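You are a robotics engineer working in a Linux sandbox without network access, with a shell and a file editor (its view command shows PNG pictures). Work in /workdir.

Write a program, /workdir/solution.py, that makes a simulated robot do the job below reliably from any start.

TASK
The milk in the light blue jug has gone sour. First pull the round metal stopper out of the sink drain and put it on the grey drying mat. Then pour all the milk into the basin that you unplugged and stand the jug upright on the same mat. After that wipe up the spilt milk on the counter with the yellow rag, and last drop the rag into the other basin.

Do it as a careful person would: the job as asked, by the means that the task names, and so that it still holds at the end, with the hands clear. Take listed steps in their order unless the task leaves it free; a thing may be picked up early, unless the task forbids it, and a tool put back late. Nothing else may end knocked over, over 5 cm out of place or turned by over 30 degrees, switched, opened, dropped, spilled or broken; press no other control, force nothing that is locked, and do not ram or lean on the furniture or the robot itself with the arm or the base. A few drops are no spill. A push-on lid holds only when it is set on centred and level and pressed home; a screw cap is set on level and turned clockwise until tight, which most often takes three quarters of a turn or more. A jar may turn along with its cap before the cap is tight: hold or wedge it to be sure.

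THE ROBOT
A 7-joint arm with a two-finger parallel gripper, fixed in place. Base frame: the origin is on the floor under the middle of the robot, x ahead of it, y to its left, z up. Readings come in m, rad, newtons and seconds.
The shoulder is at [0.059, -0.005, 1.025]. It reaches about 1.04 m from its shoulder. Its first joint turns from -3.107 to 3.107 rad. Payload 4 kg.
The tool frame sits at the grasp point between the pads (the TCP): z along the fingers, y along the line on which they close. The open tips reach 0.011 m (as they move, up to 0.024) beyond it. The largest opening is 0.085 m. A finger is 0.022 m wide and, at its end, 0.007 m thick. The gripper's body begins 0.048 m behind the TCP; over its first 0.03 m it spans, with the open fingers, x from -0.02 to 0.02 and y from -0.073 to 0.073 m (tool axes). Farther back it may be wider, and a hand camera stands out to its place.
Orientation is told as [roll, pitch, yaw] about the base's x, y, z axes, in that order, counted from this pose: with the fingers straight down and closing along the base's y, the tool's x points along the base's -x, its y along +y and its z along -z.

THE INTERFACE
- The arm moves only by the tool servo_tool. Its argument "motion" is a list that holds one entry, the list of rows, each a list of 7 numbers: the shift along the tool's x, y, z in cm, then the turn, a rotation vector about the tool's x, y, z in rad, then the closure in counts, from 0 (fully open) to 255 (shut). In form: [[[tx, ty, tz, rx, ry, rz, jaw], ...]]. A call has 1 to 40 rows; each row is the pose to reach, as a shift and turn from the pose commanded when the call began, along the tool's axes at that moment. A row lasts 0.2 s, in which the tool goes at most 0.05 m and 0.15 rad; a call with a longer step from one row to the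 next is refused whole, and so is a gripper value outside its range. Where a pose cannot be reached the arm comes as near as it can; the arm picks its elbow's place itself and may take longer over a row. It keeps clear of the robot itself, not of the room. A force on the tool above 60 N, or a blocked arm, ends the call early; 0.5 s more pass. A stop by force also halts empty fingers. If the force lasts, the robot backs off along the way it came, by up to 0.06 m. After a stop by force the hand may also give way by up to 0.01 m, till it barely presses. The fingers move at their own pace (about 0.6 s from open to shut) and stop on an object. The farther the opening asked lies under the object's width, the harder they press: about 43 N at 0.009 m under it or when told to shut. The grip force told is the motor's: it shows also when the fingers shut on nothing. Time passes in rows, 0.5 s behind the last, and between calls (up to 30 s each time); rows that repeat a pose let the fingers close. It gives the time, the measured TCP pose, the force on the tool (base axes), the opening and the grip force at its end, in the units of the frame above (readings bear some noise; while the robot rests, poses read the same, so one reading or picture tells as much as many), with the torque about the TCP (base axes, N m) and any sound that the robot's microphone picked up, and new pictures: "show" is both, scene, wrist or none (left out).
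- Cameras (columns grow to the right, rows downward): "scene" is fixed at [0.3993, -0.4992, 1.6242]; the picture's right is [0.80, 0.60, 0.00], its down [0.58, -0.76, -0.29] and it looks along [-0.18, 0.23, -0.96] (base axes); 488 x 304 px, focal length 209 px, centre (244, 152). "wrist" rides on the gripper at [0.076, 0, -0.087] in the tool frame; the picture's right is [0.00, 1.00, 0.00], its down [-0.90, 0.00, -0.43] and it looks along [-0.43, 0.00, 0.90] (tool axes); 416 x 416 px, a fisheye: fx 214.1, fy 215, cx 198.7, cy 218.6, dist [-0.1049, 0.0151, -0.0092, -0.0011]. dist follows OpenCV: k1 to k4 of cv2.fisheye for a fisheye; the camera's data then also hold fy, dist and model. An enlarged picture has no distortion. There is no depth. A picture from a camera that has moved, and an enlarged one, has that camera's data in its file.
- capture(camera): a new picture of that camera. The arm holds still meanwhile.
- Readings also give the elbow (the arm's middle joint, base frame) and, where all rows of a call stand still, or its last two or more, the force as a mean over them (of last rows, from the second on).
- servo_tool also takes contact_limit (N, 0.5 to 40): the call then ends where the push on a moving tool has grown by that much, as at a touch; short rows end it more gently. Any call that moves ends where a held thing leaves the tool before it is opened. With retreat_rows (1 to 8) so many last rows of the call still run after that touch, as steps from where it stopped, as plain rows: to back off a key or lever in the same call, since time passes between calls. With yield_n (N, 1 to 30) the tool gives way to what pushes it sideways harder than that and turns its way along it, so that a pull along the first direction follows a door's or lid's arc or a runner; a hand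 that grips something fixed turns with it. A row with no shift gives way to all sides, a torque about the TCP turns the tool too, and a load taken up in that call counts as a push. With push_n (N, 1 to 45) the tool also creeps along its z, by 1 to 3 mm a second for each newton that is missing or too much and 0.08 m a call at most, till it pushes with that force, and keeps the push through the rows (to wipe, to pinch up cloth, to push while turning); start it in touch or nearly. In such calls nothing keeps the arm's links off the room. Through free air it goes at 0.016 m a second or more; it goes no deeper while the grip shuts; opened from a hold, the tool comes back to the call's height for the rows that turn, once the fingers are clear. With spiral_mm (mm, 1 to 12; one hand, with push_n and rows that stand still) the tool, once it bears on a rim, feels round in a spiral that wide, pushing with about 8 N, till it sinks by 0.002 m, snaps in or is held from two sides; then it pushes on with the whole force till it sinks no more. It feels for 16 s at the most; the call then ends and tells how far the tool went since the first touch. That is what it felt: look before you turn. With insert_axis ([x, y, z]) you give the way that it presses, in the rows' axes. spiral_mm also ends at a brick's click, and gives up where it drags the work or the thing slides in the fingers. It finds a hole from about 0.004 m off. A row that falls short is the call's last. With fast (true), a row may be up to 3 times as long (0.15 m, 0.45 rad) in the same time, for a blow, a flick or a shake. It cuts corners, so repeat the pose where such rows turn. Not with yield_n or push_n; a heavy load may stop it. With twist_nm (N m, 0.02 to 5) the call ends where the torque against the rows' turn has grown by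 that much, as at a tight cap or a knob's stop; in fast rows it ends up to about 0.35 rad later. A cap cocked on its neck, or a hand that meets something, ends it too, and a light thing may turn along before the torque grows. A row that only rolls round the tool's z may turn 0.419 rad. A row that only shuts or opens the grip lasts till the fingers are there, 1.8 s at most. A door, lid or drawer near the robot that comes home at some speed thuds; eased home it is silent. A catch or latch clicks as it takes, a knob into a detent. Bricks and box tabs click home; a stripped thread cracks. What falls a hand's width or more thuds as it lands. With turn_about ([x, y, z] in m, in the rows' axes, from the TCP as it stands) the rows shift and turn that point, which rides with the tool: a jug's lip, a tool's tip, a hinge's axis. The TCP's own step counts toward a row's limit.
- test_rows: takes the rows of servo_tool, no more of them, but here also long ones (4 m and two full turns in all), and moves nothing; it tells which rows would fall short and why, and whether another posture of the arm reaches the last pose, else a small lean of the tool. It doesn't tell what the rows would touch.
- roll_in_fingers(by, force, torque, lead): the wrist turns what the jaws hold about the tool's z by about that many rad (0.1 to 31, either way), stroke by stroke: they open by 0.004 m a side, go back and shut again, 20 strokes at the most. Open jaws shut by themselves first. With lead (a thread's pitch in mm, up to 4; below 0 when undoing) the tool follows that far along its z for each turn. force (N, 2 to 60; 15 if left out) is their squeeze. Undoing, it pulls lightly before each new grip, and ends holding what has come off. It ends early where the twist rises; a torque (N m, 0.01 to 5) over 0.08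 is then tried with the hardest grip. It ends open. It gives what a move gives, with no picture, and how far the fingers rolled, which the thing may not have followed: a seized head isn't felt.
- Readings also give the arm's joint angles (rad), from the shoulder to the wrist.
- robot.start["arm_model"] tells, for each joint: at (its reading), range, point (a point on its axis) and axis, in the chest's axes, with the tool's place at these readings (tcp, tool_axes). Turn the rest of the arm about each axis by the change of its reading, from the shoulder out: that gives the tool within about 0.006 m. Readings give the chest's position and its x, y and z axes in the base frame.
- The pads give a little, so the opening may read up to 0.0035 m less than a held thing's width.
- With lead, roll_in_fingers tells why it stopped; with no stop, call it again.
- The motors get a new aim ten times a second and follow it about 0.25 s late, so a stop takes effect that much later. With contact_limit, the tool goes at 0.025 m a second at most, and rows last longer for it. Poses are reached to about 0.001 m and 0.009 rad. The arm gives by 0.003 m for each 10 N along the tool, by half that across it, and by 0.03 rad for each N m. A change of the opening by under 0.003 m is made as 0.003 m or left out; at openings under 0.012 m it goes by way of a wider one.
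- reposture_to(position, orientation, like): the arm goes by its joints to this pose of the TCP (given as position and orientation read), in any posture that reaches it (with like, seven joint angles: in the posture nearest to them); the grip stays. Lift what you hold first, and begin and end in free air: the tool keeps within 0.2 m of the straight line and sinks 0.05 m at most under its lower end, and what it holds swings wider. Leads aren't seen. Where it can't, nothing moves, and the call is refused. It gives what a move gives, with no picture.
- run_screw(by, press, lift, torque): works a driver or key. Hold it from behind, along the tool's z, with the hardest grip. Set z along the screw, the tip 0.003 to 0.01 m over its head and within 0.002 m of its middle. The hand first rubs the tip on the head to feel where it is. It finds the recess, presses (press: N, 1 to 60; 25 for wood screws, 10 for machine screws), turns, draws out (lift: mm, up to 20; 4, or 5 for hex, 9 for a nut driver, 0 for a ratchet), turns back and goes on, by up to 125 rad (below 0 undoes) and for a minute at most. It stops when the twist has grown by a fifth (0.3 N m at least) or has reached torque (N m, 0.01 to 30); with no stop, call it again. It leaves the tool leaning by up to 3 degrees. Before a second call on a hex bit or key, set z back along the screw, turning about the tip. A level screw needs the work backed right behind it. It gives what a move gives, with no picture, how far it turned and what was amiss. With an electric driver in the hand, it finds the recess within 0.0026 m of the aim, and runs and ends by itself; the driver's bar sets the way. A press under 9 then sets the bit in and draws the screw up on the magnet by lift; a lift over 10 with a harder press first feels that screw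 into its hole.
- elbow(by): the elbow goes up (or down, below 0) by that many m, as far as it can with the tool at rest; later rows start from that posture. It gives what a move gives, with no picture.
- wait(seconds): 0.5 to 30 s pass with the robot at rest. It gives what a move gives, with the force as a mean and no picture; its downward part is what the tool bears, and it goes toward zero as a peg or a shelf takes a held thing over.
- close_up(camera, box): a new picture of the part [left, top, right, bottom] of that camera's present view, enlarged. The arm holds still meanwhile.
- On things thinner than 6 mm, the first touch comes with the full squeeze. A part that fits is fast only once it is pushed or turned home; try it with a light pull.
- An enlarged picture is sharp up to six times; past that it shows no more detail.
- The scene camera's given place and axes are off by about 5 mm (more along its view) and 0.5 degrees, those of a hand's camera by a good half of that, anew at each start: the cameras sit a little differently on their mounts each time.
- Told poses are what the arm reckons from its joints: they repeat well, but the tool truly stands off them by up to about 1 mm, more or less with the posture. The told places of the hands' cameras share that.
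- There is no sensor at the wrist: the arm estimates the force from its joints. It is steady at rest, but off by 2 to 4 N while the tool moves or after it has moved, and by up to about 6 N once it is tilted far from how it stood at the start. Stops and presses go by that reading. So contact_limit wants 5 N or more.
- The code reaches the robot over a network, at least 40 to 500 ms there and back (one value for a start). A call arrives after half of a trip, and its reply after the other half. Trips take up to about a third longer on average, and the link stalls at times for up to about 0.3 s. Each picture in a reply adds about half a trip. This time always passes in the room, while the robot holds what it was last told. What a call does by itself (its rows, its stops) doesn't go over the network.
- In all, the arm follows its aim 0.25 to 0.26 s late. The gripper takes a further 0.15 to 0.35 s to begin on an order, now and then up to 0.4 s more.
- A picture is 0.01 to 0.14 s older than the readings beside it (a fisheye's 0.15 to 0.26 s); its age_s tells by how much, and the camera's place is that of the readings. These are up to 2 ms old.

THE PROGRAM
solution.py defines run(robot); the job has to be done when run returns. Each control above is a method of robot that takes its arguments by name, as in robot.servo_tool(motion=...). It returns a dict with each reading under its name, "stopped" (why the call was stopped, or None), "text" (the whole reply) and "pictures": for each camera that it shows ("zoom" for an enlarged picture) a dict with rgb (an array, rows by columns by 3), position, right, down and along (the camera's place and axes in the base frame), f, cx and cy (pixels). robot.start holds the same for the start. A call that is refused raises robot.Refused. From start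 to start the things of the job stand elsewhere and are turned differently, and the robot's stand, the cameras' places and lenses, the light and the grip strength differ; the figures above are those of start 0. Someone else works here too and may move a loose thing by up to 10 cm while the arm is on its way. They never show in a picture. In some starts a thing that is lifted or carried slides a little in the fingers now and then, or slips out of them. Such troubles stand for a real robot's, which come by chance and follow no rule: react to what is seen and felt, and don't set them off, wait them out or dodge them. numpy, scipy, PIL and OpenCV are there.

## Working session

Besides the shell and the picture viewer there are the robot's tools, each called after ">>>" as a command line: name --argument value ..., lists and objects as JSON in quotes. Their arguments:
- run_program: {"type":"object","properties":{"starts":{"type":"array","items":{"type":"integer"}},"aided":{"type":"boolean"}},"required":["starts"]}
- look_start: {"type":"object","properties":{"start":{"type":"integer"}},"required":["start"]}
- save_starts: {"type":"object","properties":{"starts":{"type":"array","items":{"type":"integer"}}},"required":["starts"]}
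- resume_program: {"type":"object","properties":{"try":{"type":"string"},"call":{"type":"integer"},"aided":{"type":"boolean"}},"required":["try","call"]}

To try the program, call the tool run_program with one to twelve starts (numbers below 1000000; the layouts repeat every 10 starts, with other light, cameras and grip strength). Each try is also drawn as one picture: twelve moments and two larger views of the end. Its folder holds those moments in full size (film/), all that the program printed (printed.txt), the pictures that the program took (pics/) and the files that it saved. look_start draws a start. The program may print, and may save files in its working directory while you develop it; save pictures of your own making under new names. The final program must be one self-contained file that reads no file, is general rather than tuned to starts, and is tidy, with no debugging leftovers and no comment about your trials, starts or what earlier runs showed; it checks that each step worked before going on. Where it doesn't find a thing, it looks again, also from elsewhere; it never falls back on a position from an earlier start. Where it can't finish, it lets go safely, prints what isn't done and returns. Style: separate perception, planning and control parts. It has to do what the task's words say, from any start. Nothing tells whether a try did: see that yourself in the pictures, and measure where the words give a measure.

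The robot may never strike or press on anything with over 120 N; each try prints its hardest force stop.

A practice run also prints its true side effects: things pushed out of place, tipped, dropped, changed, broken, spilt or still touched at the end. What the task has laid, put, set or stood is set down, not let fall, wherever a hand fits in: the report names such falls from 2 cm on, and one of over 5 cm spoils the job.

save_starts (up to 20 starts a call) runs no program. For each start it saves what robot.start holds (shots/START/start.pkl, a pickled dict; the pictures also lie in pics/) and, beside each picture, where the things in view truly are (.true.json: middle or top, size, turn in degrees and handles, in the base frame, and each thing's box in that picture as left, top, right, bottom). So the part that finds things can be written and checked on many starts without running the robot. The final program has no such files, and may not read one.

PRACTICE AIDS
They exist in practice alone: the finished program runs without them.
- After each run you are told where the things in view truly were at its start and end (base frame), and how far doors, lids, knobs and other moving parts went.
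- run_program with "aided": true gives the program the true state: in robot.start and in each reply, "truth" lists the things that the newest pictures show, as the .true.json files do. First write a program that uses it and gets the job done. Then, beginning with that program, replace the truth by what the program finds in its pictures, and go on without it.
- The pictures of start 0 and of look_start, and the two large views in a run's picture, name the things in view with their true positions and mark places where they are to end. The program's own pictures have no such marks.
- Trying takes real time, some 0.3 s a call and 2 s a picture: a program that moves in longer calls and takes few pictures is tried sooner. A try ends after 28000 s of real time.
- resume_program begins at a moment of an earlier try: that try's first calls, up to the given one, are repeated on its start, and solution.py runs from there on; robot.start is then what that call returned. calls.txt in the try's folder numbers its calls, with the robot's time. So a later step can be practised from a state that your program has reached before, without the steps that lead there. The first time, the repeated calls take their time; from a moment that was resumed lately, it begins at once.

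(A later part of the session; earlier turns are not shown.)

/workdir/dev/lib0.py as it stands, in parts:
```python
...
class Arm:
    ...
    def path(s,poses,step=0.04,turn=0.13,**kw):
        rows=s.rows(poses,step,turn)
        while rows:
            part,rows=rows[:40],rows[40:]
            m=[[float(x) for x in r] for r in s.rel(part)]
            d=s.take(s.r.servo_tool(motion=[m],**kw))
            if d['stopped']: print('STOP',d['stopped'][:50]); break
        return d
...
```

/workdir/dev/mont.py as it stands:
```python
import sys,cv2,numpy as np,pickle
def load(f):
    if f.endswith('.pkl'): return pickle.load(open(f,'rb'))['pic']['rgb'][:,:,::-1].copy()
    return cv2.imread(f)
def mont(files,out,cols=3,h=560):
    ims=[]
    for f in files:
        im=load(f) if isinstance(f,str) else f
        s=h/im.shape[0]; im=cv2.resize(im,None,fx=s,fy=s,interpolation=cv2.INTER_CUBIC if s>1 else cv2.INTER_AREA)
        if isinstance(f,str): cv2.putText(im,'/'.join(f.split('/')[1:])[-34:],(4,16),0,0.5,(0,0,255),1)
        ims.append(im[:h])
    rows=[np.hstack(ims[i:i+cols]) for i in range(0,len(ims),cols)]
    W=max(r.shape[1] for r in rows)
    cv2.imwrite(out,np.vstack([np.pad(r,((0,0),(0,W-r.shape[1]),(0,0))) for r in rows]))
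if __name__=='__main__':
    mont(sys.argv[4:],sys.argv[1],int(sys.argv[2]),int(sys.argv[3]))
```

View /workdir/runs/025_start90212/film.png

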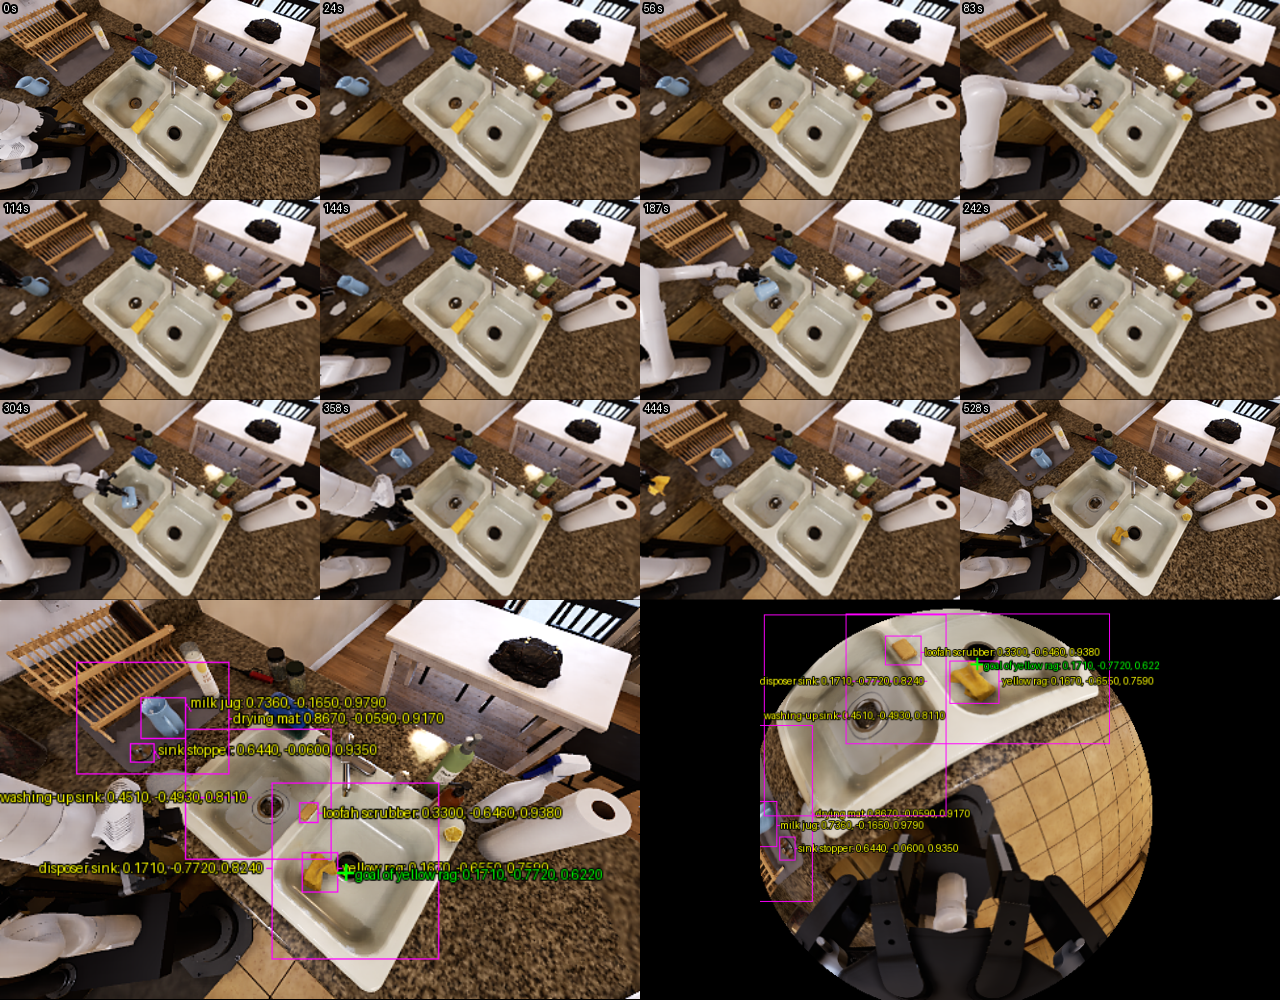

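```bash
cd /workdir; python3 - <<'E'
import sys; sys.path.insert(0,'dev')
from mont import mont
import cv2,glob,json,numpy as np
d='runs/025_start90212/'
fl=sorted(glob.glob(d+'film/*.png'))
ims=[]
for f in [fl[5],fl[6],fl[11]]:
    im=cv2.resize(cv2.imread(f)[60:300,60:380],None,fx=2,fy=2,interpolation=cv2.INTER_CUBIC); cv2.putText(im,f[-12:],(4,16),0,0.5,(0,0,255),1); ims.append(im)
ims+=[d+'pics/%s_wrist.png'%k for k in ['106','203','207','210','213','216']]
mont(ims,'v/a.png',3,480)
E
```

```text
(no output)
```

View /workdir/v/a.png

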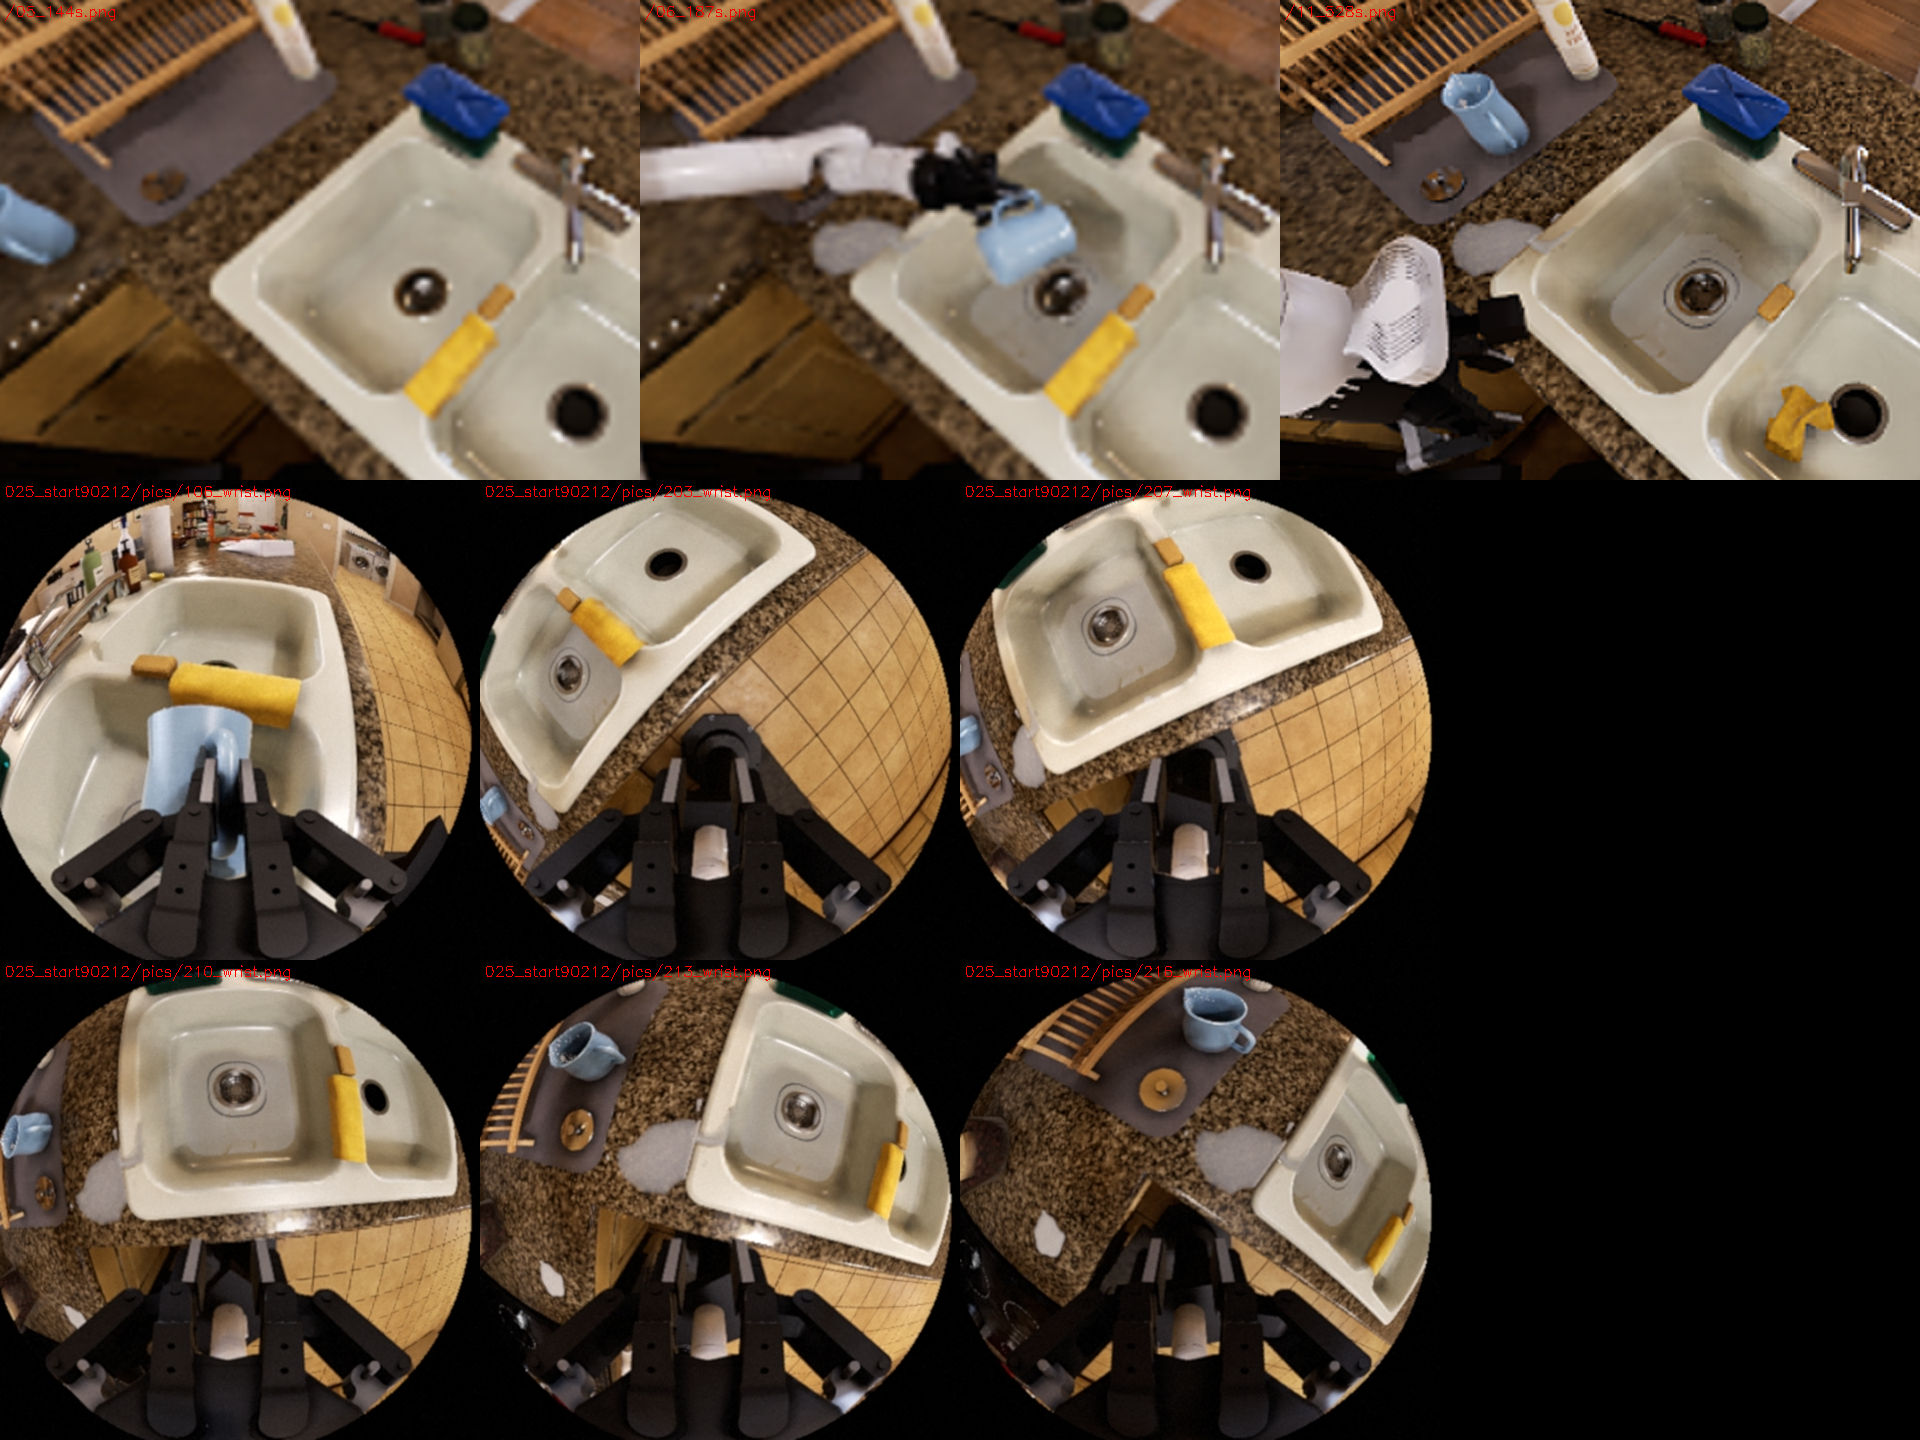

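```bash
cd /workdir; cp solution.py dev/solution_v024.py; cp -r src dev/src_v024; python3 - <<'E'
import sys; sys.path.insert(0,'dev')
from mont import mont
import cv2,glob,json,numpy as np
fs=[]
for d in sorted(glob.glob('runs/025_*')):
    if '90212' in d: continue
    p=sorted(glob.glob(d+'/pics/*_wrist.png'))
    fs+=[p[-4],p[-1]]
mont(fs,'v/a.png',6,300)
E
ls src dev; wc -l src/*; sed -n 1,75p solution.py
```

```text
dev:
build.sh
c1.py
cal.pkl
ds.py
e1.py
e10.py
e2.py
e3.py
e4.py
e5.py
e6.py
e7.py
e8.py
e9.py
ed.py
faults.py
k1.py
k2.py
k3.py
k4.py
lg.sh
lib0.py
m1.py
m2.py
mont.py
pv.py
solution_v024.py
src_v024
t1.py
t10.py
t11.py
t12.py
t13.py
t14.py
t15.py
t16.py
t17.py
t18.py
t19.py
t2.py
t20.py
t21.py
t22.py
t23.py
t24.py
t25.py
t26.py
t27.py
t28.py
t29.py
t3.py
t30.py
t31.py
t32.py
t4.py
t5.py
t6.py
t7.py
t8.py
t9.py
table.py
trace.py
x1.py

src:
a_head.py
b_view.py
c_room.py
d_things.py
e_jug.py
f_plan.py
g_arm.py
h_job.py
   98 src/a_head.py
  157 src/b_view.py
  174 src/c_room.py
  118 src/d_things.py
  155 src/e_jug.py
  293 src/f_plan.py
   72 src/g_arm.py
  423 src/h_job.py
 1490 total
"""Unplug the sink, pour the sour milk away, wipe the counter and drop the rag in the other basin.

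The file has three parts. Perception finds the things in wrist-camera pictures, planning turns
what was found into tool poses, and control moves the arm and checks every step.
Lengths are in metres and angles in radians, in the robot's base frame.
"""
import contextlib
import itertools
import math
from collections import namedtuple
from math import radians

import cv2
import numpy as np
from scipy import ndimage, optimize, spatial
from scipy.spatial.transform import Rotation

UP = np.array([0.0, 0.0, 1.0])
FINGERS_DOWN = np.diag([-1.0, 1.0, -1.0])

# Shapes of the things that are handled.
DRAIN_RADIUS = 0.044
STOPPER_RADIUS = 0.0385
STOPPER_HEIGHT = 0.032
STOPPER_SEAT = 0.019  # how deep it sits in the drain
KNOB_WIDTH = 0.021
JUG_HEIGHT = 0.119
JUG_WALL = ((0.004, 0.040), (0.015, 0.0445), (0.03, 0.046), (0.05, 0.0445), (0.07, 0.0415),
            (0.085, 0.0405), (0.1, 0.0412), (0.11, 0.0423), (JUG_HEIGHT, 0.0436))  # height, radius
JUG_LIP = np.array([-0.058, 0.0, JUG_HEIGHT])  # jug frame: x towards the handle, origin under the axis
HANDLE_PATH = ((0.046, 0.096), (0.06, 0.096), (0.069, 0.093), (0.073, 0.085), (0.073, 0.042),
               (0.069, 0.031), (0.06, 0.026), (0.05, 0.025))  # x, z
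HANDLE_BAR = np.array([0.073, 0.0, 0.059])  # low on the straight part, which leaves room for the jug to slide
HANDLE_WIDTH = 0.011
MAT_THICKNESS = 0.004


class Pose(namedtuple('Pose', 'p R')):
    """A position and a rotation matrix."""

    def __matmul__(self, other):
        return Pose(self.p + self.R @ other.p, self.R @ other.R)

    def inverse(self):
        return Pose(-self.R.T @ self.p, self.R.T)

    def apply(self, points):
        return np.asarray(points, float) @ self.R.T + self.p

    def shifted(self, by):
        return Pose(self.p + by, self.R)

    @property
    def yaw(self):
        return bearing(self.R[:, 0])

    @property
    def tilt(self):
        return math.acos(min(1.0, self.R[2, 2]))


class Setback(Exception):
    """Something did not go as planned."""


def turn(vector):
    return Rotation.from_rotvec(np.asarray(vector, float)).as_matrix()


def turn_vector(matrix):
    return Rotation.from_matrix(matrix).as_rotvec()


def heading(angle):
    return np.array([math.cos(angle), math.sin(angle), 0.0])
```

View /workdir/v/a.png

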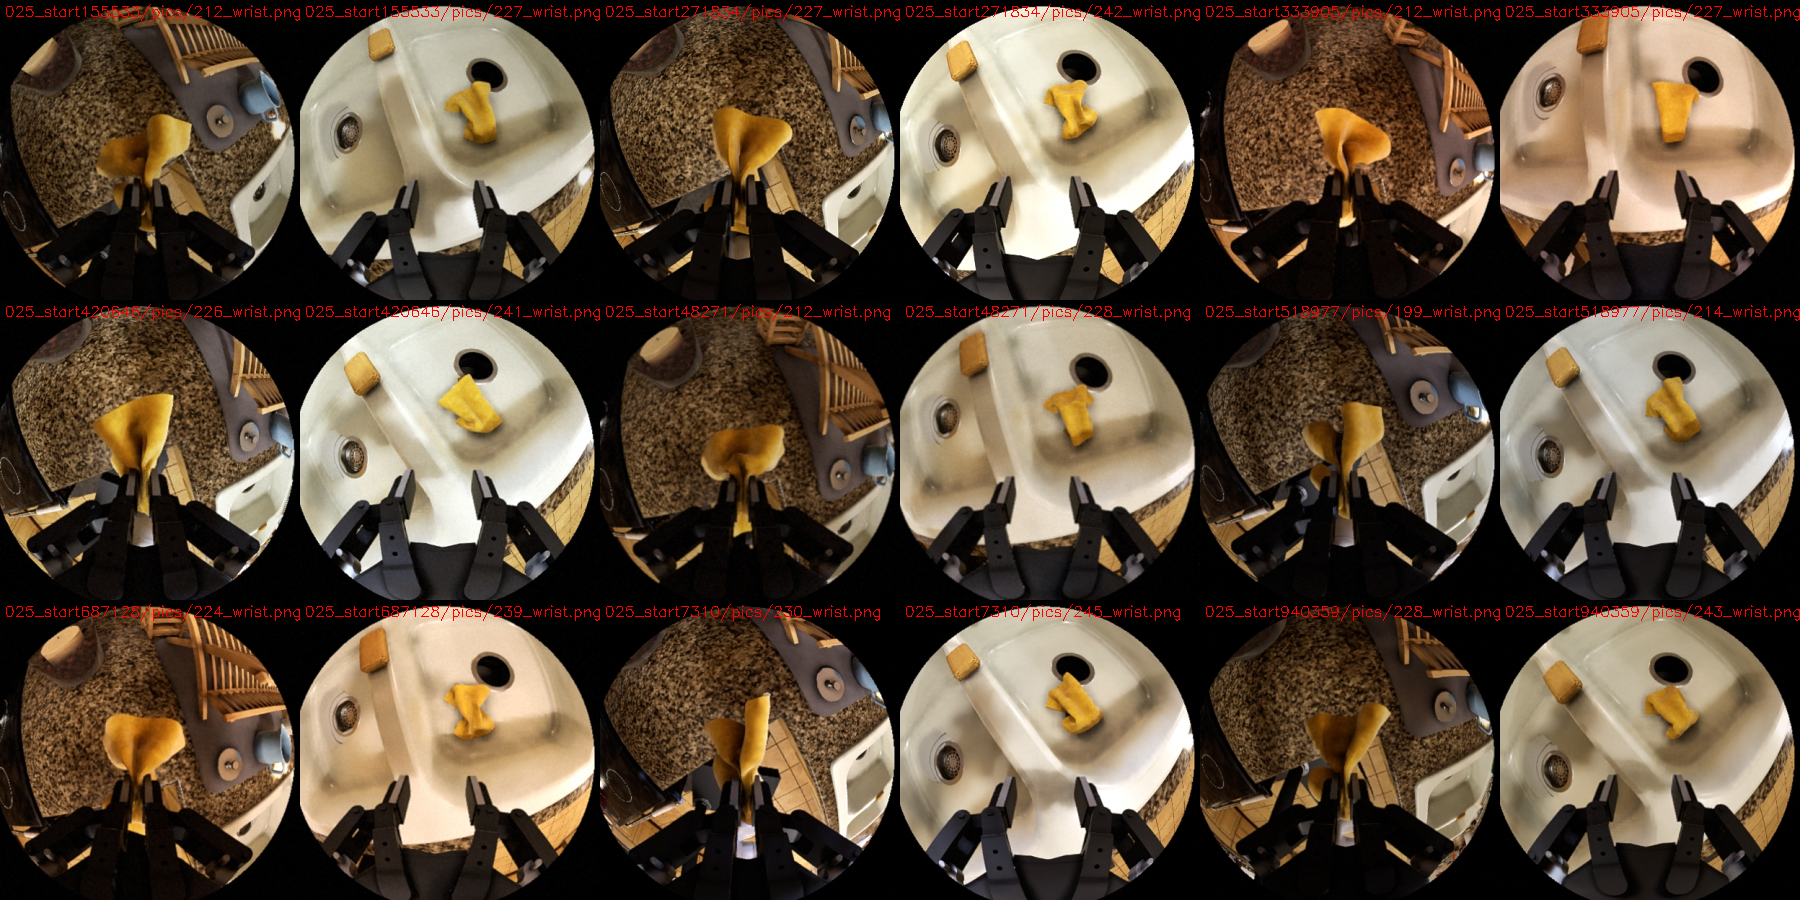

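```bash
cd /workdir; cat src/f_plan.py
```

```text
# --------------------------------------------------------------------------------------------------
# Planning
# --------------------------------------------------------------------------------------------------

WRIST_LENGTH = 0.31  # from the wrist's centre to the grasp point
WRIST_DISTANCE = 0.38  # from the first joint's axis; nearer than this the elbow can flip over
WRIST_REACH = 0.72  # from the shoulder, with the elbow still slightly bent
CAMERA_PLACE = np.array([0.076, 0.0, -0.087])
SIGHT = np.array([-math.sin(radians(8)), 0.0, math.cos(radians(8))])  # passes clear of the fingers


def hand_axes(azimuth, pitch):
    """Tool axes with the fingers along an azimuth, pitched down, and the camera on top."""
    x = heading(azimuth) * math.sin(pitch) + UP * math.cos(pitch)
    z = heading(azimuth) * math.cos(pitch) - UP * math.sin(pitch)
    return np.column_stack([x, np.cross(z, x), z])


def placing(axes, offset, point):
    """The pose with these axes that brings an offset in its own frame to a point."""
    return Pose(point - axes @ offset, axes)


def gap(a, b):
    """Distance and angle between two poses."""
    return np.linalg.norm(b.p - a.p), np.linalg.norm(turn_vector(a.R.T @ b.R))


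def subdivide(start, poses, step, swing):
    """Straight moves from a start through the poses, in steps of limited length and angle."""
    rows = []
    for a, b in zip([start] + poses, poses):
        distance, angle = gap(a, b)
        count = max(1, math.ceil(max(distance / step, angle / swing) - 1e-6))
        rotation = turn_vector(a.R.T @ b.R)
        rows += [Pose(a.p + (b.p - a.p) * share, a.R @ turn(rotation * share))
                 for share in np.arange(1, count + 1) / count]
    return rows


def way_back(here, trail):
    """The poses of a trail in reverse, from the one nearest to here, with its loops left out."""
    way = []
    while trail:
        costs = np.array([gap(here, pose) for pose in trail]) @ [1.0, 0.2]
        index = np.argmax(costs <= max(costs.min(), 0.01))
        here, trail = trail[index], trail[:index]
        way.append(here)
    return way


# The tool in the jug's frame when it holds the handle: one finger through the loop, the other outside.
HANDLE_GRIP = placing(hand_axes(radians(95), radians(30)), 0.007 * UP, HANDLE_BAR)


class Kinematics:
    """Postures of the arm, worked out for many poses at once."""

    def __init__(self, start):
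        model = start['arm_model']
        chest = Pose(np.array(start['chest position']), np.array(start['chest axes']).T)
        self.rest, self.limits = np.array(model['at']), np.array(model['range'])
        self.points, self.axes = chest.apply(model['point']), np.array(model['axis']) @ chest.R.T
        self.tool = chest @ Pose(np.array(model['tcp']), np.array(model['tool_axes']).T)
        self.shoulder = at_height(self.points[0], self.points[1][2])

    def forward(self, joints):
        """The tool's places and axes, and the Jacobians."""
        R, shift = np.tile(np.eye(3), (len(joints), 1, 1)), np.zeros(3)
        hinges = []
        for point, axis, angles in zip(self.points, self.axes, (joints - self.rest).T):
            hinges.append((R @ point + shift, R @ axis))
            R = R @ turn(np.outer(angles, axis))
            shift = hinges[-1][0] - R @ point
        places = R @ self.tool.p + shift
        columns = [np.hstack([np.cross(axis, places - point), WRIST_LENGTH * axis]) for point, axis in hinges]
        return places, R @ self.tool.R, np.stack(columns, -1)

    def solve(self, poses, joints=None):
        """Elbow-up postures for poses, and how far each is from joint limits and singular postures."""
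        places, axes = np.array([pose.p for pose in poses]), np.array([pose.R for pose in poses])
        wrists = places - WRIST_LENGTH * axes[..., 2] - self.shoulder
        azimuths = np.arctan2(wrists[:, 1], wrists[:, 0])
        if joints is None:
            joints = np.outer(azimuths, [0.75, 0, 0, 0, 0, 0, 0]) + [0, 0.5, 0, 1.5, 0, 0.9, 0]
        joints[:, 2] = -0.45 * azimuths  # the first joint lags, which keeps the elbow off the robot's mast
        for _ in range(30):
            p, R, jacobian = self.forward(joints)
            jacobian[..., 2] = 0
            error = np.hstack([places - p, WRIST_LENGTH * turn_vector(axes @ R.swapaxes(1, 2))])
            pull = np.linalg.solve(jacobian @ jacobian.swapaxes(1, 2) + 1e-4 * np.eye(6), error[..., None])
            step = np.sum(jacobian * pull, 1)
            joints = joints + step / np.maximum(1, np.abs(step).max(1, keepdims=True) / 0.3)
        room = np.minimum(joints - self.limits[:, 0], self.limits[:, 1] - joints).min(1)
        room = np.min([room, joints[:, 1] + 0.05, joints[:, 3] - 0.25, np.abs(joints[:, 5])], 0)
        return joints, np.where(np.linalg.norm(error, axis=1) < 0.003, room, -1.0)

    def margins(self, paths):
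        """For each of some paths of equally many poses, the least room that the arm has along it."""
        joints, least = None, np.inf
        for poses in zip(*paths):
            joints, room = self.solve(poses, joints)
            least = np.minimum(least, room)
        return least


class Planner:
    """Tool poses and paths. The counter's height and the direction across it are set once they are seen."""

    def __init__(self, start):
        self.kinematics = Kinematics(start)
        self.shoulder = self.kinematics.shoulder
        self.clear_height = self.perch(0).p[2] - 0.11
        self.counter = self.inward = None

    def azimuth(self, point):
        return bearing(point - self.shoulder)

    def reaching(self, point, offset=np.zeros(3), flattest=radians(65)):
        """A pose from above that brings an offset of the tool to a point, with the wrist at an easy distance."""
        lean = (apart(point, self.shoulder) - offset[0] - WRIST_DISTANCE) / (WRIST_LENGTH + offset[2])
        pitch = np.clip(math.acos(np.clip(lean, -1, 1)), flattest, radians(102))
        return placing(hand_axes(self.azimuth(point), pitch), offset, point)

    def within_reach(self, pose):
        """The pose, with the hand leaning towards the shoulder if the wrist would otherwise be too far away."""
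        out = pose.p - self.shoulder
        distance = np.linalg.norm(out)
        allowed = (distance ** 2 + WRIST_LENGTH ** 2 - WRIST_REACH ** 2) / (2 * distance * WRIST_LENGTH)
        excess = math.acos(np.clip(pose.R[:, 2] @ out / distance, -1, 1)) - math.acos(np.clip(allowed, -1, 1))
        if excess <= 0:
            return pose
        axis = np.cross(pose.R[:, 2], out)
        return Pose(pose.p, turn(excess * axis / np.linalg.norm(axis)) @ pose.R)

    def roomy(self, pose):
        """The pose, shifted outward if the wrist would otherwise be too near to the first joint's axis."""
        wrist = pose.p - WRIST_LENGTH * pose.R[:, 2]
        return pose.shifted(max(0.0, WRIST_DISTANCE - apart(wrist, self.shoulder)) * heading(self.azimuth(wrist)))

    def transit(self, start, goal):
        """The way through free air between two poses: directly if they are near, else from perch to perch."""
        def at_least(pose, z):
            return Pose(at_height(pose.p, max(pose.p[2], z)), pose.R)

        if apart(start.p, goal.p) < 0.16:
            lift, swing, over = at_least(start, goal.p[2]), [], at_least(goal, start.p[2])
        else:
            first, last = self.azimuth(start.p), self.azimuth(goal.p)
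            swing = [self.perch(azimuth) for azimuth in np.linspace(first, last, 2 + int(abs(last - first) / 0.08))]
            lift, over = at_least(start, self.clear_height), at_least(goal, self.clear_height)
        approach = subdivide((swing or [lift])[-1], [over], 0.04, 0.12)
        return [lift] + swing, [self.roomy(pose) for pose in approach] + [goal]

    def looking(self, point, distance):
        return self.reaching(point, CAMERA_PLACE + distance * SIGHT)

    def looking_past(self, point, towards):
        """A look from beside a point, so that what hangs from the fingers does not hide it."""
        azimuth = self.azimuth(point)
        side = np.sign(self.azimuth(towards) - azimuth) * heading(azimuth + math.pi / 2)
        return self.reaching(at_height(point + 0.16 * side - 0.06 * heading(azimuth), self.counter + 0.22))

    def perch(self, azimuth, radius=0.41):
        """A pose near the robot and above everything on the counter."""
        return self.reaching(self.shoulder + radius * heading(azimuth) + 0.195 * UP)

    def survey(self, attempt, start):
        """Poses for a look round, beginning on the nearer side; each attempt looks from other places."""
        radius, count = ((0.46, 7), (0.43, 10), (0.44, 9))[attempt % 3]
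        azimuths = np.radians(np.linspace(-90, 90, count)) * (-1 if self.azimuth(start) > 0 else 1)
        return [self.perch(azimuth, radius) for azimuth in azimuths]

    def slanting_looks(self, point):
        """A perch near a point, and two slanting looks at the counter from there, to the right and to the left."""
        azimuth = np.clip(self.azimuth(point), -radians(60), radians(60))
        perch = self.perch(azimuth, 0.46)
        return perch, [Pose(perch.p, hand_axes(azimuth + radians(side), radians(40))) for side in (-70, 70)]

    def mat_spot(self, grid, mat, sink, taken=None):
        """A place with bare mat all round, as near to the robot and the sink as may be, and clear of another."""
        clearance = cv2.distanceTransform(mat.astype(np.uint8), cv2.DIST_L2, 5) * grid.cell
        cost = grid.distances(self.shoulder) + grid.distances(sink) + 20 * np.maximum(0.06 - clearance, 0)
        if taken is not None:
            cost += 5 * np.maximum(0.145 - grid.distances(taken), 0)
        return grid.best(np.where(clearance > 0, -cost, -np.inf))

    def knob_grasp(self, stopper, along_mat=False):
        """The grasp of the stopper's knob; on the mat the hand is turned to keep clear of the dish rack."""
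        azimuth = self.azimuth(stopper)
        if along_mat:
            azimuth = self.inward + np.clip(wrap(azimuth - self.inward), -radians(20), radians(20))
        return placing(hand_axes(azimuth, radians(72)), 0.012 * UP, stopper + 0.012 * UP)

    @staticmethod
    def handle_approach(jug):
        """Poses over, before and at the handle; the last is a little outward, to keep off the jug's wall."""
        at = (jug @ HANDLE_GRIP).shifted(0.003 * jug.R[:, 0])
        before = at.shifted(-0.06 * at.R[:, 2])
        return [before.shifted(0.08 * UP), before, at]

    def handle_margins(self, place, yaws):
        return self.kinematics.margins([self.handle_approach(upright(place, yaw)) for yaw in yaws])

    def handiest_yaw(self, place):
        """The direction of the handle, roughly back at the robot, in which the arm has most room to take it."""
        yaws = self.azimuth(place) - np.radians([165, 160, 170, 155, 175, 150, 145])
        return yaws[np.argmax(np.minimum(self.handle_margins(place, yaws), 0.3))]

    def handle_is_handy(self, jug):
        off = abs(wrap(jug.yaw - self.handiest_yaw(jug.p)))
        return off < radians(5) or (off < radians(20) and self.handle_margins(jug.p, [jug.yaw])[0] > 0.18)

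    def jug_turn(self, jug):
        """A stroke that takes the jug by its wall and turns it on the spot until its handle is handy, or part way."""
        def stroke(side, facing, lean, amount, count):
            poses = [Pose(at_height(jug.p, jug.p[2] + 0.106) + 0.038 * heading(angle),
                          hand_axes(angle + facing, math.pi / 2 - lean))
                     for angle in jug.yaw + side + np.linspace(0, amount, count)]
            return [poses[0].shifted(0.06 * UP)] + poses

        open_side = bearing(-heading(self.azimuth(jug.p)) - heading(self.inward))
        sides = np.radians([-135, -120, -100, -80, -60, -40, 40, 60, 80, 100, 120, 135])
        pinches = list(itertools.product(sides, np.radians([-90, 90]), np.radians([0, 15, 30, 45])))
        for amount in wrap(self.handiest_yaw(jug.p) - jug.yaw) * np.array([1, 0.66, 0.5, 0.33, 0.2]):
            margins = self.kinematics.margins([stroke(*pinch, amount, 4) for pinch in pinches])
            options = []
            for (side, facing, lean), margin in zip(pinches, margins):
                off = np.abs(wrap(jug.yaw + side + np.linspace(0, amount, 5) - open_side)).max()
                if off < radians(78) and margin >= 0.12:
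                    options.append((1.3 * lean + off / 2 + 0.3 * facing - 3 * min(margin, 0.35), side, facing, lean))
            if options:
                return stroke(*min(options)[1:], amount, 2 + int(abs(amount) / 0.08))
        raise Setback('the arm cannot turn the jug where it stands')

    def pouring(self, drain, tilt):
        """The jug's pose at a tilt in degrees, with its lip over the drain and as low as the basin allows."""
        yaw = self.azimuth(drain) + radians(np.interp(tilt, [20, 70], [-165, -125]))
        lip = at_height(drain, self.counter + np.interp(tilt, [0, 15, 55, 115], [0.175, 0.13, 0.015, 0.02]))
        return placing(turn(UP * yaw) @ turn([0, -radians(tilt), 0]), JUG_LIP, lip)

    def detour(self, start, end, mat_corner):
        """The point, if one is needed, by which a level way leads round the front of the mat and its rack."""
        gate = at_height(mat_corner - 0.135 * heading(self.inward), end[2])
        return [gate] if np.dot((start - gate)[:2], (end - gate)[:2]) < 0 else []

    def jug_to_basin(self, jug, drain, mat_corner):
        """Poses of the upright jug on its way to the basin."""
        end = self.pouring(drain, 0)
        gates = [upright(gate, self.azimuth(gate) - radians(165)) for gate in self.detour(jug.p, end.p, mat_corner)]
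        return [upright(at_height(jug.p, end.p[2]), jug.yaw)] + gates + [end]

    def rag_way(self, start, end, mat_corner):
        """Poses that carry the rag over sink and counter, where it can be picked up again should it fall."""
        start, end = (at_height(point, self.counter + 0.22) for point in (start, end))
        corners = [upright(point) for point in [start] + self.detour(start, end, mat_corner) + [end]]
        return [self.reaching(pose.p) for pose in subdivide(corners[0], corners, 0.04, 1.0)]

    def jug_on_mat(self, spot, grip):
        """How to stand the jug on a spot, with the hand coming along the mat's free side."""
        jugs = [upright(spot, self.inward - radians(95 - angle)) for angle in (5, 10, 0, 15, -5, 20)]
        margins = self.kinematics.margins([self.handle_approach(jug) + [(jug @ grip).shifted(0.06 * UP)]
                                           for jug in jugs])
        return jugs[np.argmax(np.minimum(margins, 0.3))]

    def rag_grasp(self, rag, drains):
        """A pinch from straight above that closes along the rag; in a basin the camera keeps off the wall."""
        middle = rag.mean(0)
        across = bearing(np.linalg.eigh(np.cov(rag[:, :2].T))[1][:, 0])
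        facing = self.azimuth(middle)
        if middle[2] < self.counter - 0.06:
            facing = bearing(min(drains, key=lambda drain: apart(drain, middle)) - middle)
        grasps = [Pose(middle, hand_axes(azimuth, math.pi / 2))
                  for azimuth in sorted((across, across + math.pi), key=lambda azimuth: abs(wrap(azimuth - facing)))]
        return grasps[np.argmax(np.minimum(self.kinematics.solve(grasps)[1], 0.1))]

    def wiping(self, spill, number):
        """A zigzag over a spill; each pass begins on another side."""
        middle = spill.mean(0)
        axes = self.reaching(middle, flattest=radians(75)).R
        frame = upright(middle, self.azimuth(middle) + number * math.pi / 2)
        local = frame.inverse().apply(spill)
        low, high = local.min(0), local.max(0)
        lanes = np.linspace(low[1] - 0.005, high[1] + 0.005, 2 + int((high[1] - low[1]) / 0.018))
        ends = np.array([low[0] + 0.005, high[0] - 0.005])
        return [Pose(frame.apply([x, y, 0]), axes) for i, y in enumerate(lanes) for x in ends[::(-1) ** i]]

    def rag_drop(self, basin, other):
        """The pose from which the rag is let go: down in a basin, short of the tap, towards the other basin."""
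        point = basin - 0.1 * heading(self.inward) + 0.08 * heading(bearing(other - basin))
        return Pose(at_height(point, self.counter - 0.045), hand_axes(self.inward, radians(72)))
```

```bash
cd /workdir; cat src/g_arm.py; sed -n 1,150p src/h_job.py
```

```text
# --------------------------------------------------------------------------------------------------
# Control
# --------------------------------------------------------------------------------------------------

OPEN, ROUND_KNOB, ROUND_WALL, ROUND_HANDLE, SHUT = 0, 110, 150, 180, 255  # closures of the fingers
BRISK, STEADY, GENTLE = (0.04, 0.12), (0.02, 0.06), (0.005, 0.03)  # longest step and turn of a row


class Arm:
    """Moves the tool and the fingers, and keeps the latest readings."""

    def __init__(self, robot, plan):
        self.robot, self.plan = robot, plan
        self.jaw = OPEN
        self.trail = []  # the poses gone through since the fingers last opened or shut
        self.read(robot.start)

    def read(self, reply):
        axes = Rotation.from_euler('xyz', reply['orientation']).as_matrix() @ FINGERS_DOWN
        self.pose = Pose(np.array(reply['position'], float), axes)
        self.joints, self.width = np.array(reply['joint angles']), reply['width']
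        return reply

    @property
    def holding(self):
        return self.jaw == SHUT and self.width > 0.0015

    def follow(self, poses, pace, **options):
        """Go through the poses; returns why the arm did not get to the last one, or None."""
        while poses:
            poses = [self.plan.within_reach(pose) for pose in subdivide(self.pose, poses, *pace)]
            poses = subdivide(self.pose, poses, 0.045, 0.14)
            batch, poses = poses[:40], poses[40:]
            steps = [self.pose.inverse() @ pose for pose in batch]
            rows = [np.r_[100 * step.p, turn_vector(step.R)].tolist() + [self.jaw] for step in steps]
            self.trail += batch
            stopped = self.read(self.robot.servo_tool(motion=[rows], **options))['stopped']
            distance, angle = gap(self.pose, batch[-1])
            if stopped or distance > 0.02 or angle > 0.12:
                return stopped or 'the arm fell short of a pose'
        return None

    def move(self, poses, pace=BRISK, **options):
        trouble = self.follow(poses, pace, **options)
        if trouble:
            raise Setback(trouble)

    def feel(self, pose, force=8):
        """Go slowly to a pose; returns whether something was touched on the way."""
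        return self.follow([pose], GENTLE, contact_limit=force) is not None

    def rise(self, by, pace=BRISK):
        self.move([self.pose.shifted(by * UP)], pace)

    def grip(self, jaw, rows=1, **options):
        self.jaw = jaw
        self.read(self.robot.servo_tool(motion=[[[0, 0, 0, 0, 0, 0, jaw]] * rows], **options))
        self.trail = [self.pose]

    def wait(self, seconds):
        self.read(self.robot.wait(seconds=seconds))

    def picture(self):
        """A wrist picture, taken once the hand has come to rest."""
        self.wait(0.5)
        return self.robot.capture(camera='wrist')['pictures']['wrist']

    def reposture(self, pose, joints):
        angles = Rotation.from_matrix(pose.R @ FINGERS_DOWN.T).as_euler('xyz')
        self.read(self.robot.reposture_to(position=pose.p.tolist(), orientation=angles.tolist(), like=joints.tolist()))


class Job:
    """The steps of the job. Each looks first, acts, checks the result and raises Setback if that is amiss."""

    def __init__(self, robot):
        self.plan = Planner(robot.start)
        self.arm = Arm(robot, self.plan)
        self.mount, self.white = upright(np.zeros(3)), np.ones(3)  # corrections of the wrist camera
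        self.surveys = 0
        self.drain = self.other_drain = self.mat_grid = self.mat = None
        self.stopper = self.rag = self.spill = None
        self.jug_places = []
        self.release = OPEN  # the closure that lets go of what is being handled

    # Getting about and looking

    def take_posture(self, pose):
        """Bring the arm into its usual posture at a pose in free air, if it is far from that."""
        joints = self.plan.kinematics.solve([pose])[0][0]
        if np.abs(joints - self.arm.joints).max() > 0.35:
            with contextlib.suppress(self.arm.robot.Refused):
                self.arm.reposture(pose, joints)

    def travel(self, goal):
        departure, arrival = self.plan.transit(self.arm.pose, goal)
        if len(departure) > 1:
            self.arm.move(departure)
            self.take_posture(departure[-1])
            departure = []
        self.arm.move(departure + arrival)

    def look(self):
        view = View(self.arm.picture(), self.arm.pose, self.arm.width, self.white)
        view.pose = view.pose @ self.mount
        return view

    def look_from(self, pose):
        self.travel(pose)
        return self.look()

    def look_down(self, point, distance):
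        """A view of a point from above; for a point down in a basin the hand stays over the rim."""
        return self.look_from(self.plan.looking(point, max(distance, self.plan.counter + 0.17 - point[2])))

    def look_twice(self, point):
        side = 0.07 * heading(self.plan.azimuth(point) + math.pi / 2)
        return [self.look_down(point + sign * side, 0.28) for sign in (-1, 1)]

    def look_round(self):
        poses = self.plan.survey(self.surveys, self.arm.pose.p)
        self.surveys += 1
        views = [self.look_from(poses[0])]
        for pose in poses[1:]:
            self.arm.move([pose])
            views.append(self.look())
        return views

    def look_aslant(self, point):
        perch, poses = self.plan.slanting_looks(point)
        self.travel(perch)
        views = []
        for pose in poses:
            views.append(self.look_from(pose))
            self.arm.move([perch])
        return views

    def counter_grid(self, cell):
        return Grid(at_height(self.plan.shoulder, self.plan.counter), 0.95, cell)

    def find_things(self):
        """Look round, calibrate the camera on the stone, and note where everything is."""
        plan = self.plan
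        self.take_posture(plan.perch(plan.azimuth(self.arm.pose.p)))
        self.mount = upright(np.zeros(3))
        views = self.look_round()
        counter = rough_counter_height(views)
        self.mount, plan.counter = calibrate(views + self.look_aslant(stoniest_place(views, counter)), counter)
        for view in views:
            view.pose = view.pose @ self.mount
        drains = sorted(find_drains(views, plan.counter), key=lambda drain: -drain.shine)
        if len(drains) < 2:
            raise Setback('the two drains were not found')
        self.drain, self.other_drain, self.white = drains[0].point, drains[1].point, drains[0].white
        self.stopper = self.drain
        across = np.cross(self.drain - self.other_drain, UP)
        plan.inward = bearing(across * np.dot(across, self.drain - plan.shoulder))
        for view in views:
            view.balance(self.white)
        self.mat_grid = self.counter_grid(0.004)
        self.mat = find_mat(views, self.mat_grid)
        if self.mat is None:
            raise Setback('the mat was not found')
        self.note_loose_things(views)

    def note_loose_things(self, views):
        plan = self.plan
        self.jug_places = jug_candidates(views, plan.shoulder, 0.85, plan.counter)
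        rag = find_rag(views, plan.counter)
        self.rag = None if rag is None else rag.mean(0)

    def search(self):
        """Look round anew for the loose things, with the fingers close together so that they hide less."""
        if not self.arm.holding:
            self.arm.jaw = ROUND_HANDLE
        views = self.look_round()
        self.note_loose_things(views)
        return views

    def not_found(self, name):
        """Search for the sake of the next attempt, and give up this one."""
        self.search()
        return Setback(f'{name} was not found')

    def share_on_mat(self, point, radius):
        return self.mat[self.mat_grid.distances(point) < radius].mean()

    # The stopper

    def unplug(self):
        if not self.stopper_is_on_mat():
            self.take_stopper()
            self.put_stopper_on_mat()
            if not self.stopper_is_on_mat():
                raise Setback('the stopper is not on the mat')

    def stopper_spot(self):
        spot = self.plan.mat_spot(self.mat_grid, self.mat, self.drain)
        return spot + (MAT_THICKNESS + STOPPER_HEIGHT / 2) * UP

    def stopper_is_on_mat(self):
        """Find the stopper: where it last was, or else anywhere from the mat to the drain."""
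        spot = self.stopper_spot()
        for place in (self.stopper, at_height((self.drain + spot) / 2, spot[2]), self.drain, spot):
            view = self.look_down(place, 0.28)
            found = find_stopper_anywhere(view, place, self.drain, spot[2])
            if found is not None:
                self.stopper = found
                return (self.share_on_mat(found, STOPPER_RADIUS + 0.006) > 0.99
                        and shows_mat_round(view, at_height(found, self.plan.counter)))
        raise Setback('the stopper was not found')

    def take_stopper(self):
        arm = self.arm
        arm.jaw = self.release = ROUND_KNOB
        view = self.look_from(self.plan.knob_grasp(self.stopper).shifted(0.09 * UP))
        stopper = find_stopper(view, self.stopper, 0.03, least=0.45)
        if stopper is None:
            raise Setback('the stopper is no longer under the hand')
        grasp = self.plan.knob_grasp(stopper)
        arm.move([grasp.shifted(0.03 * UP)])
        if arm.feel(grasp.shifted(-0.02 * UP)):
```

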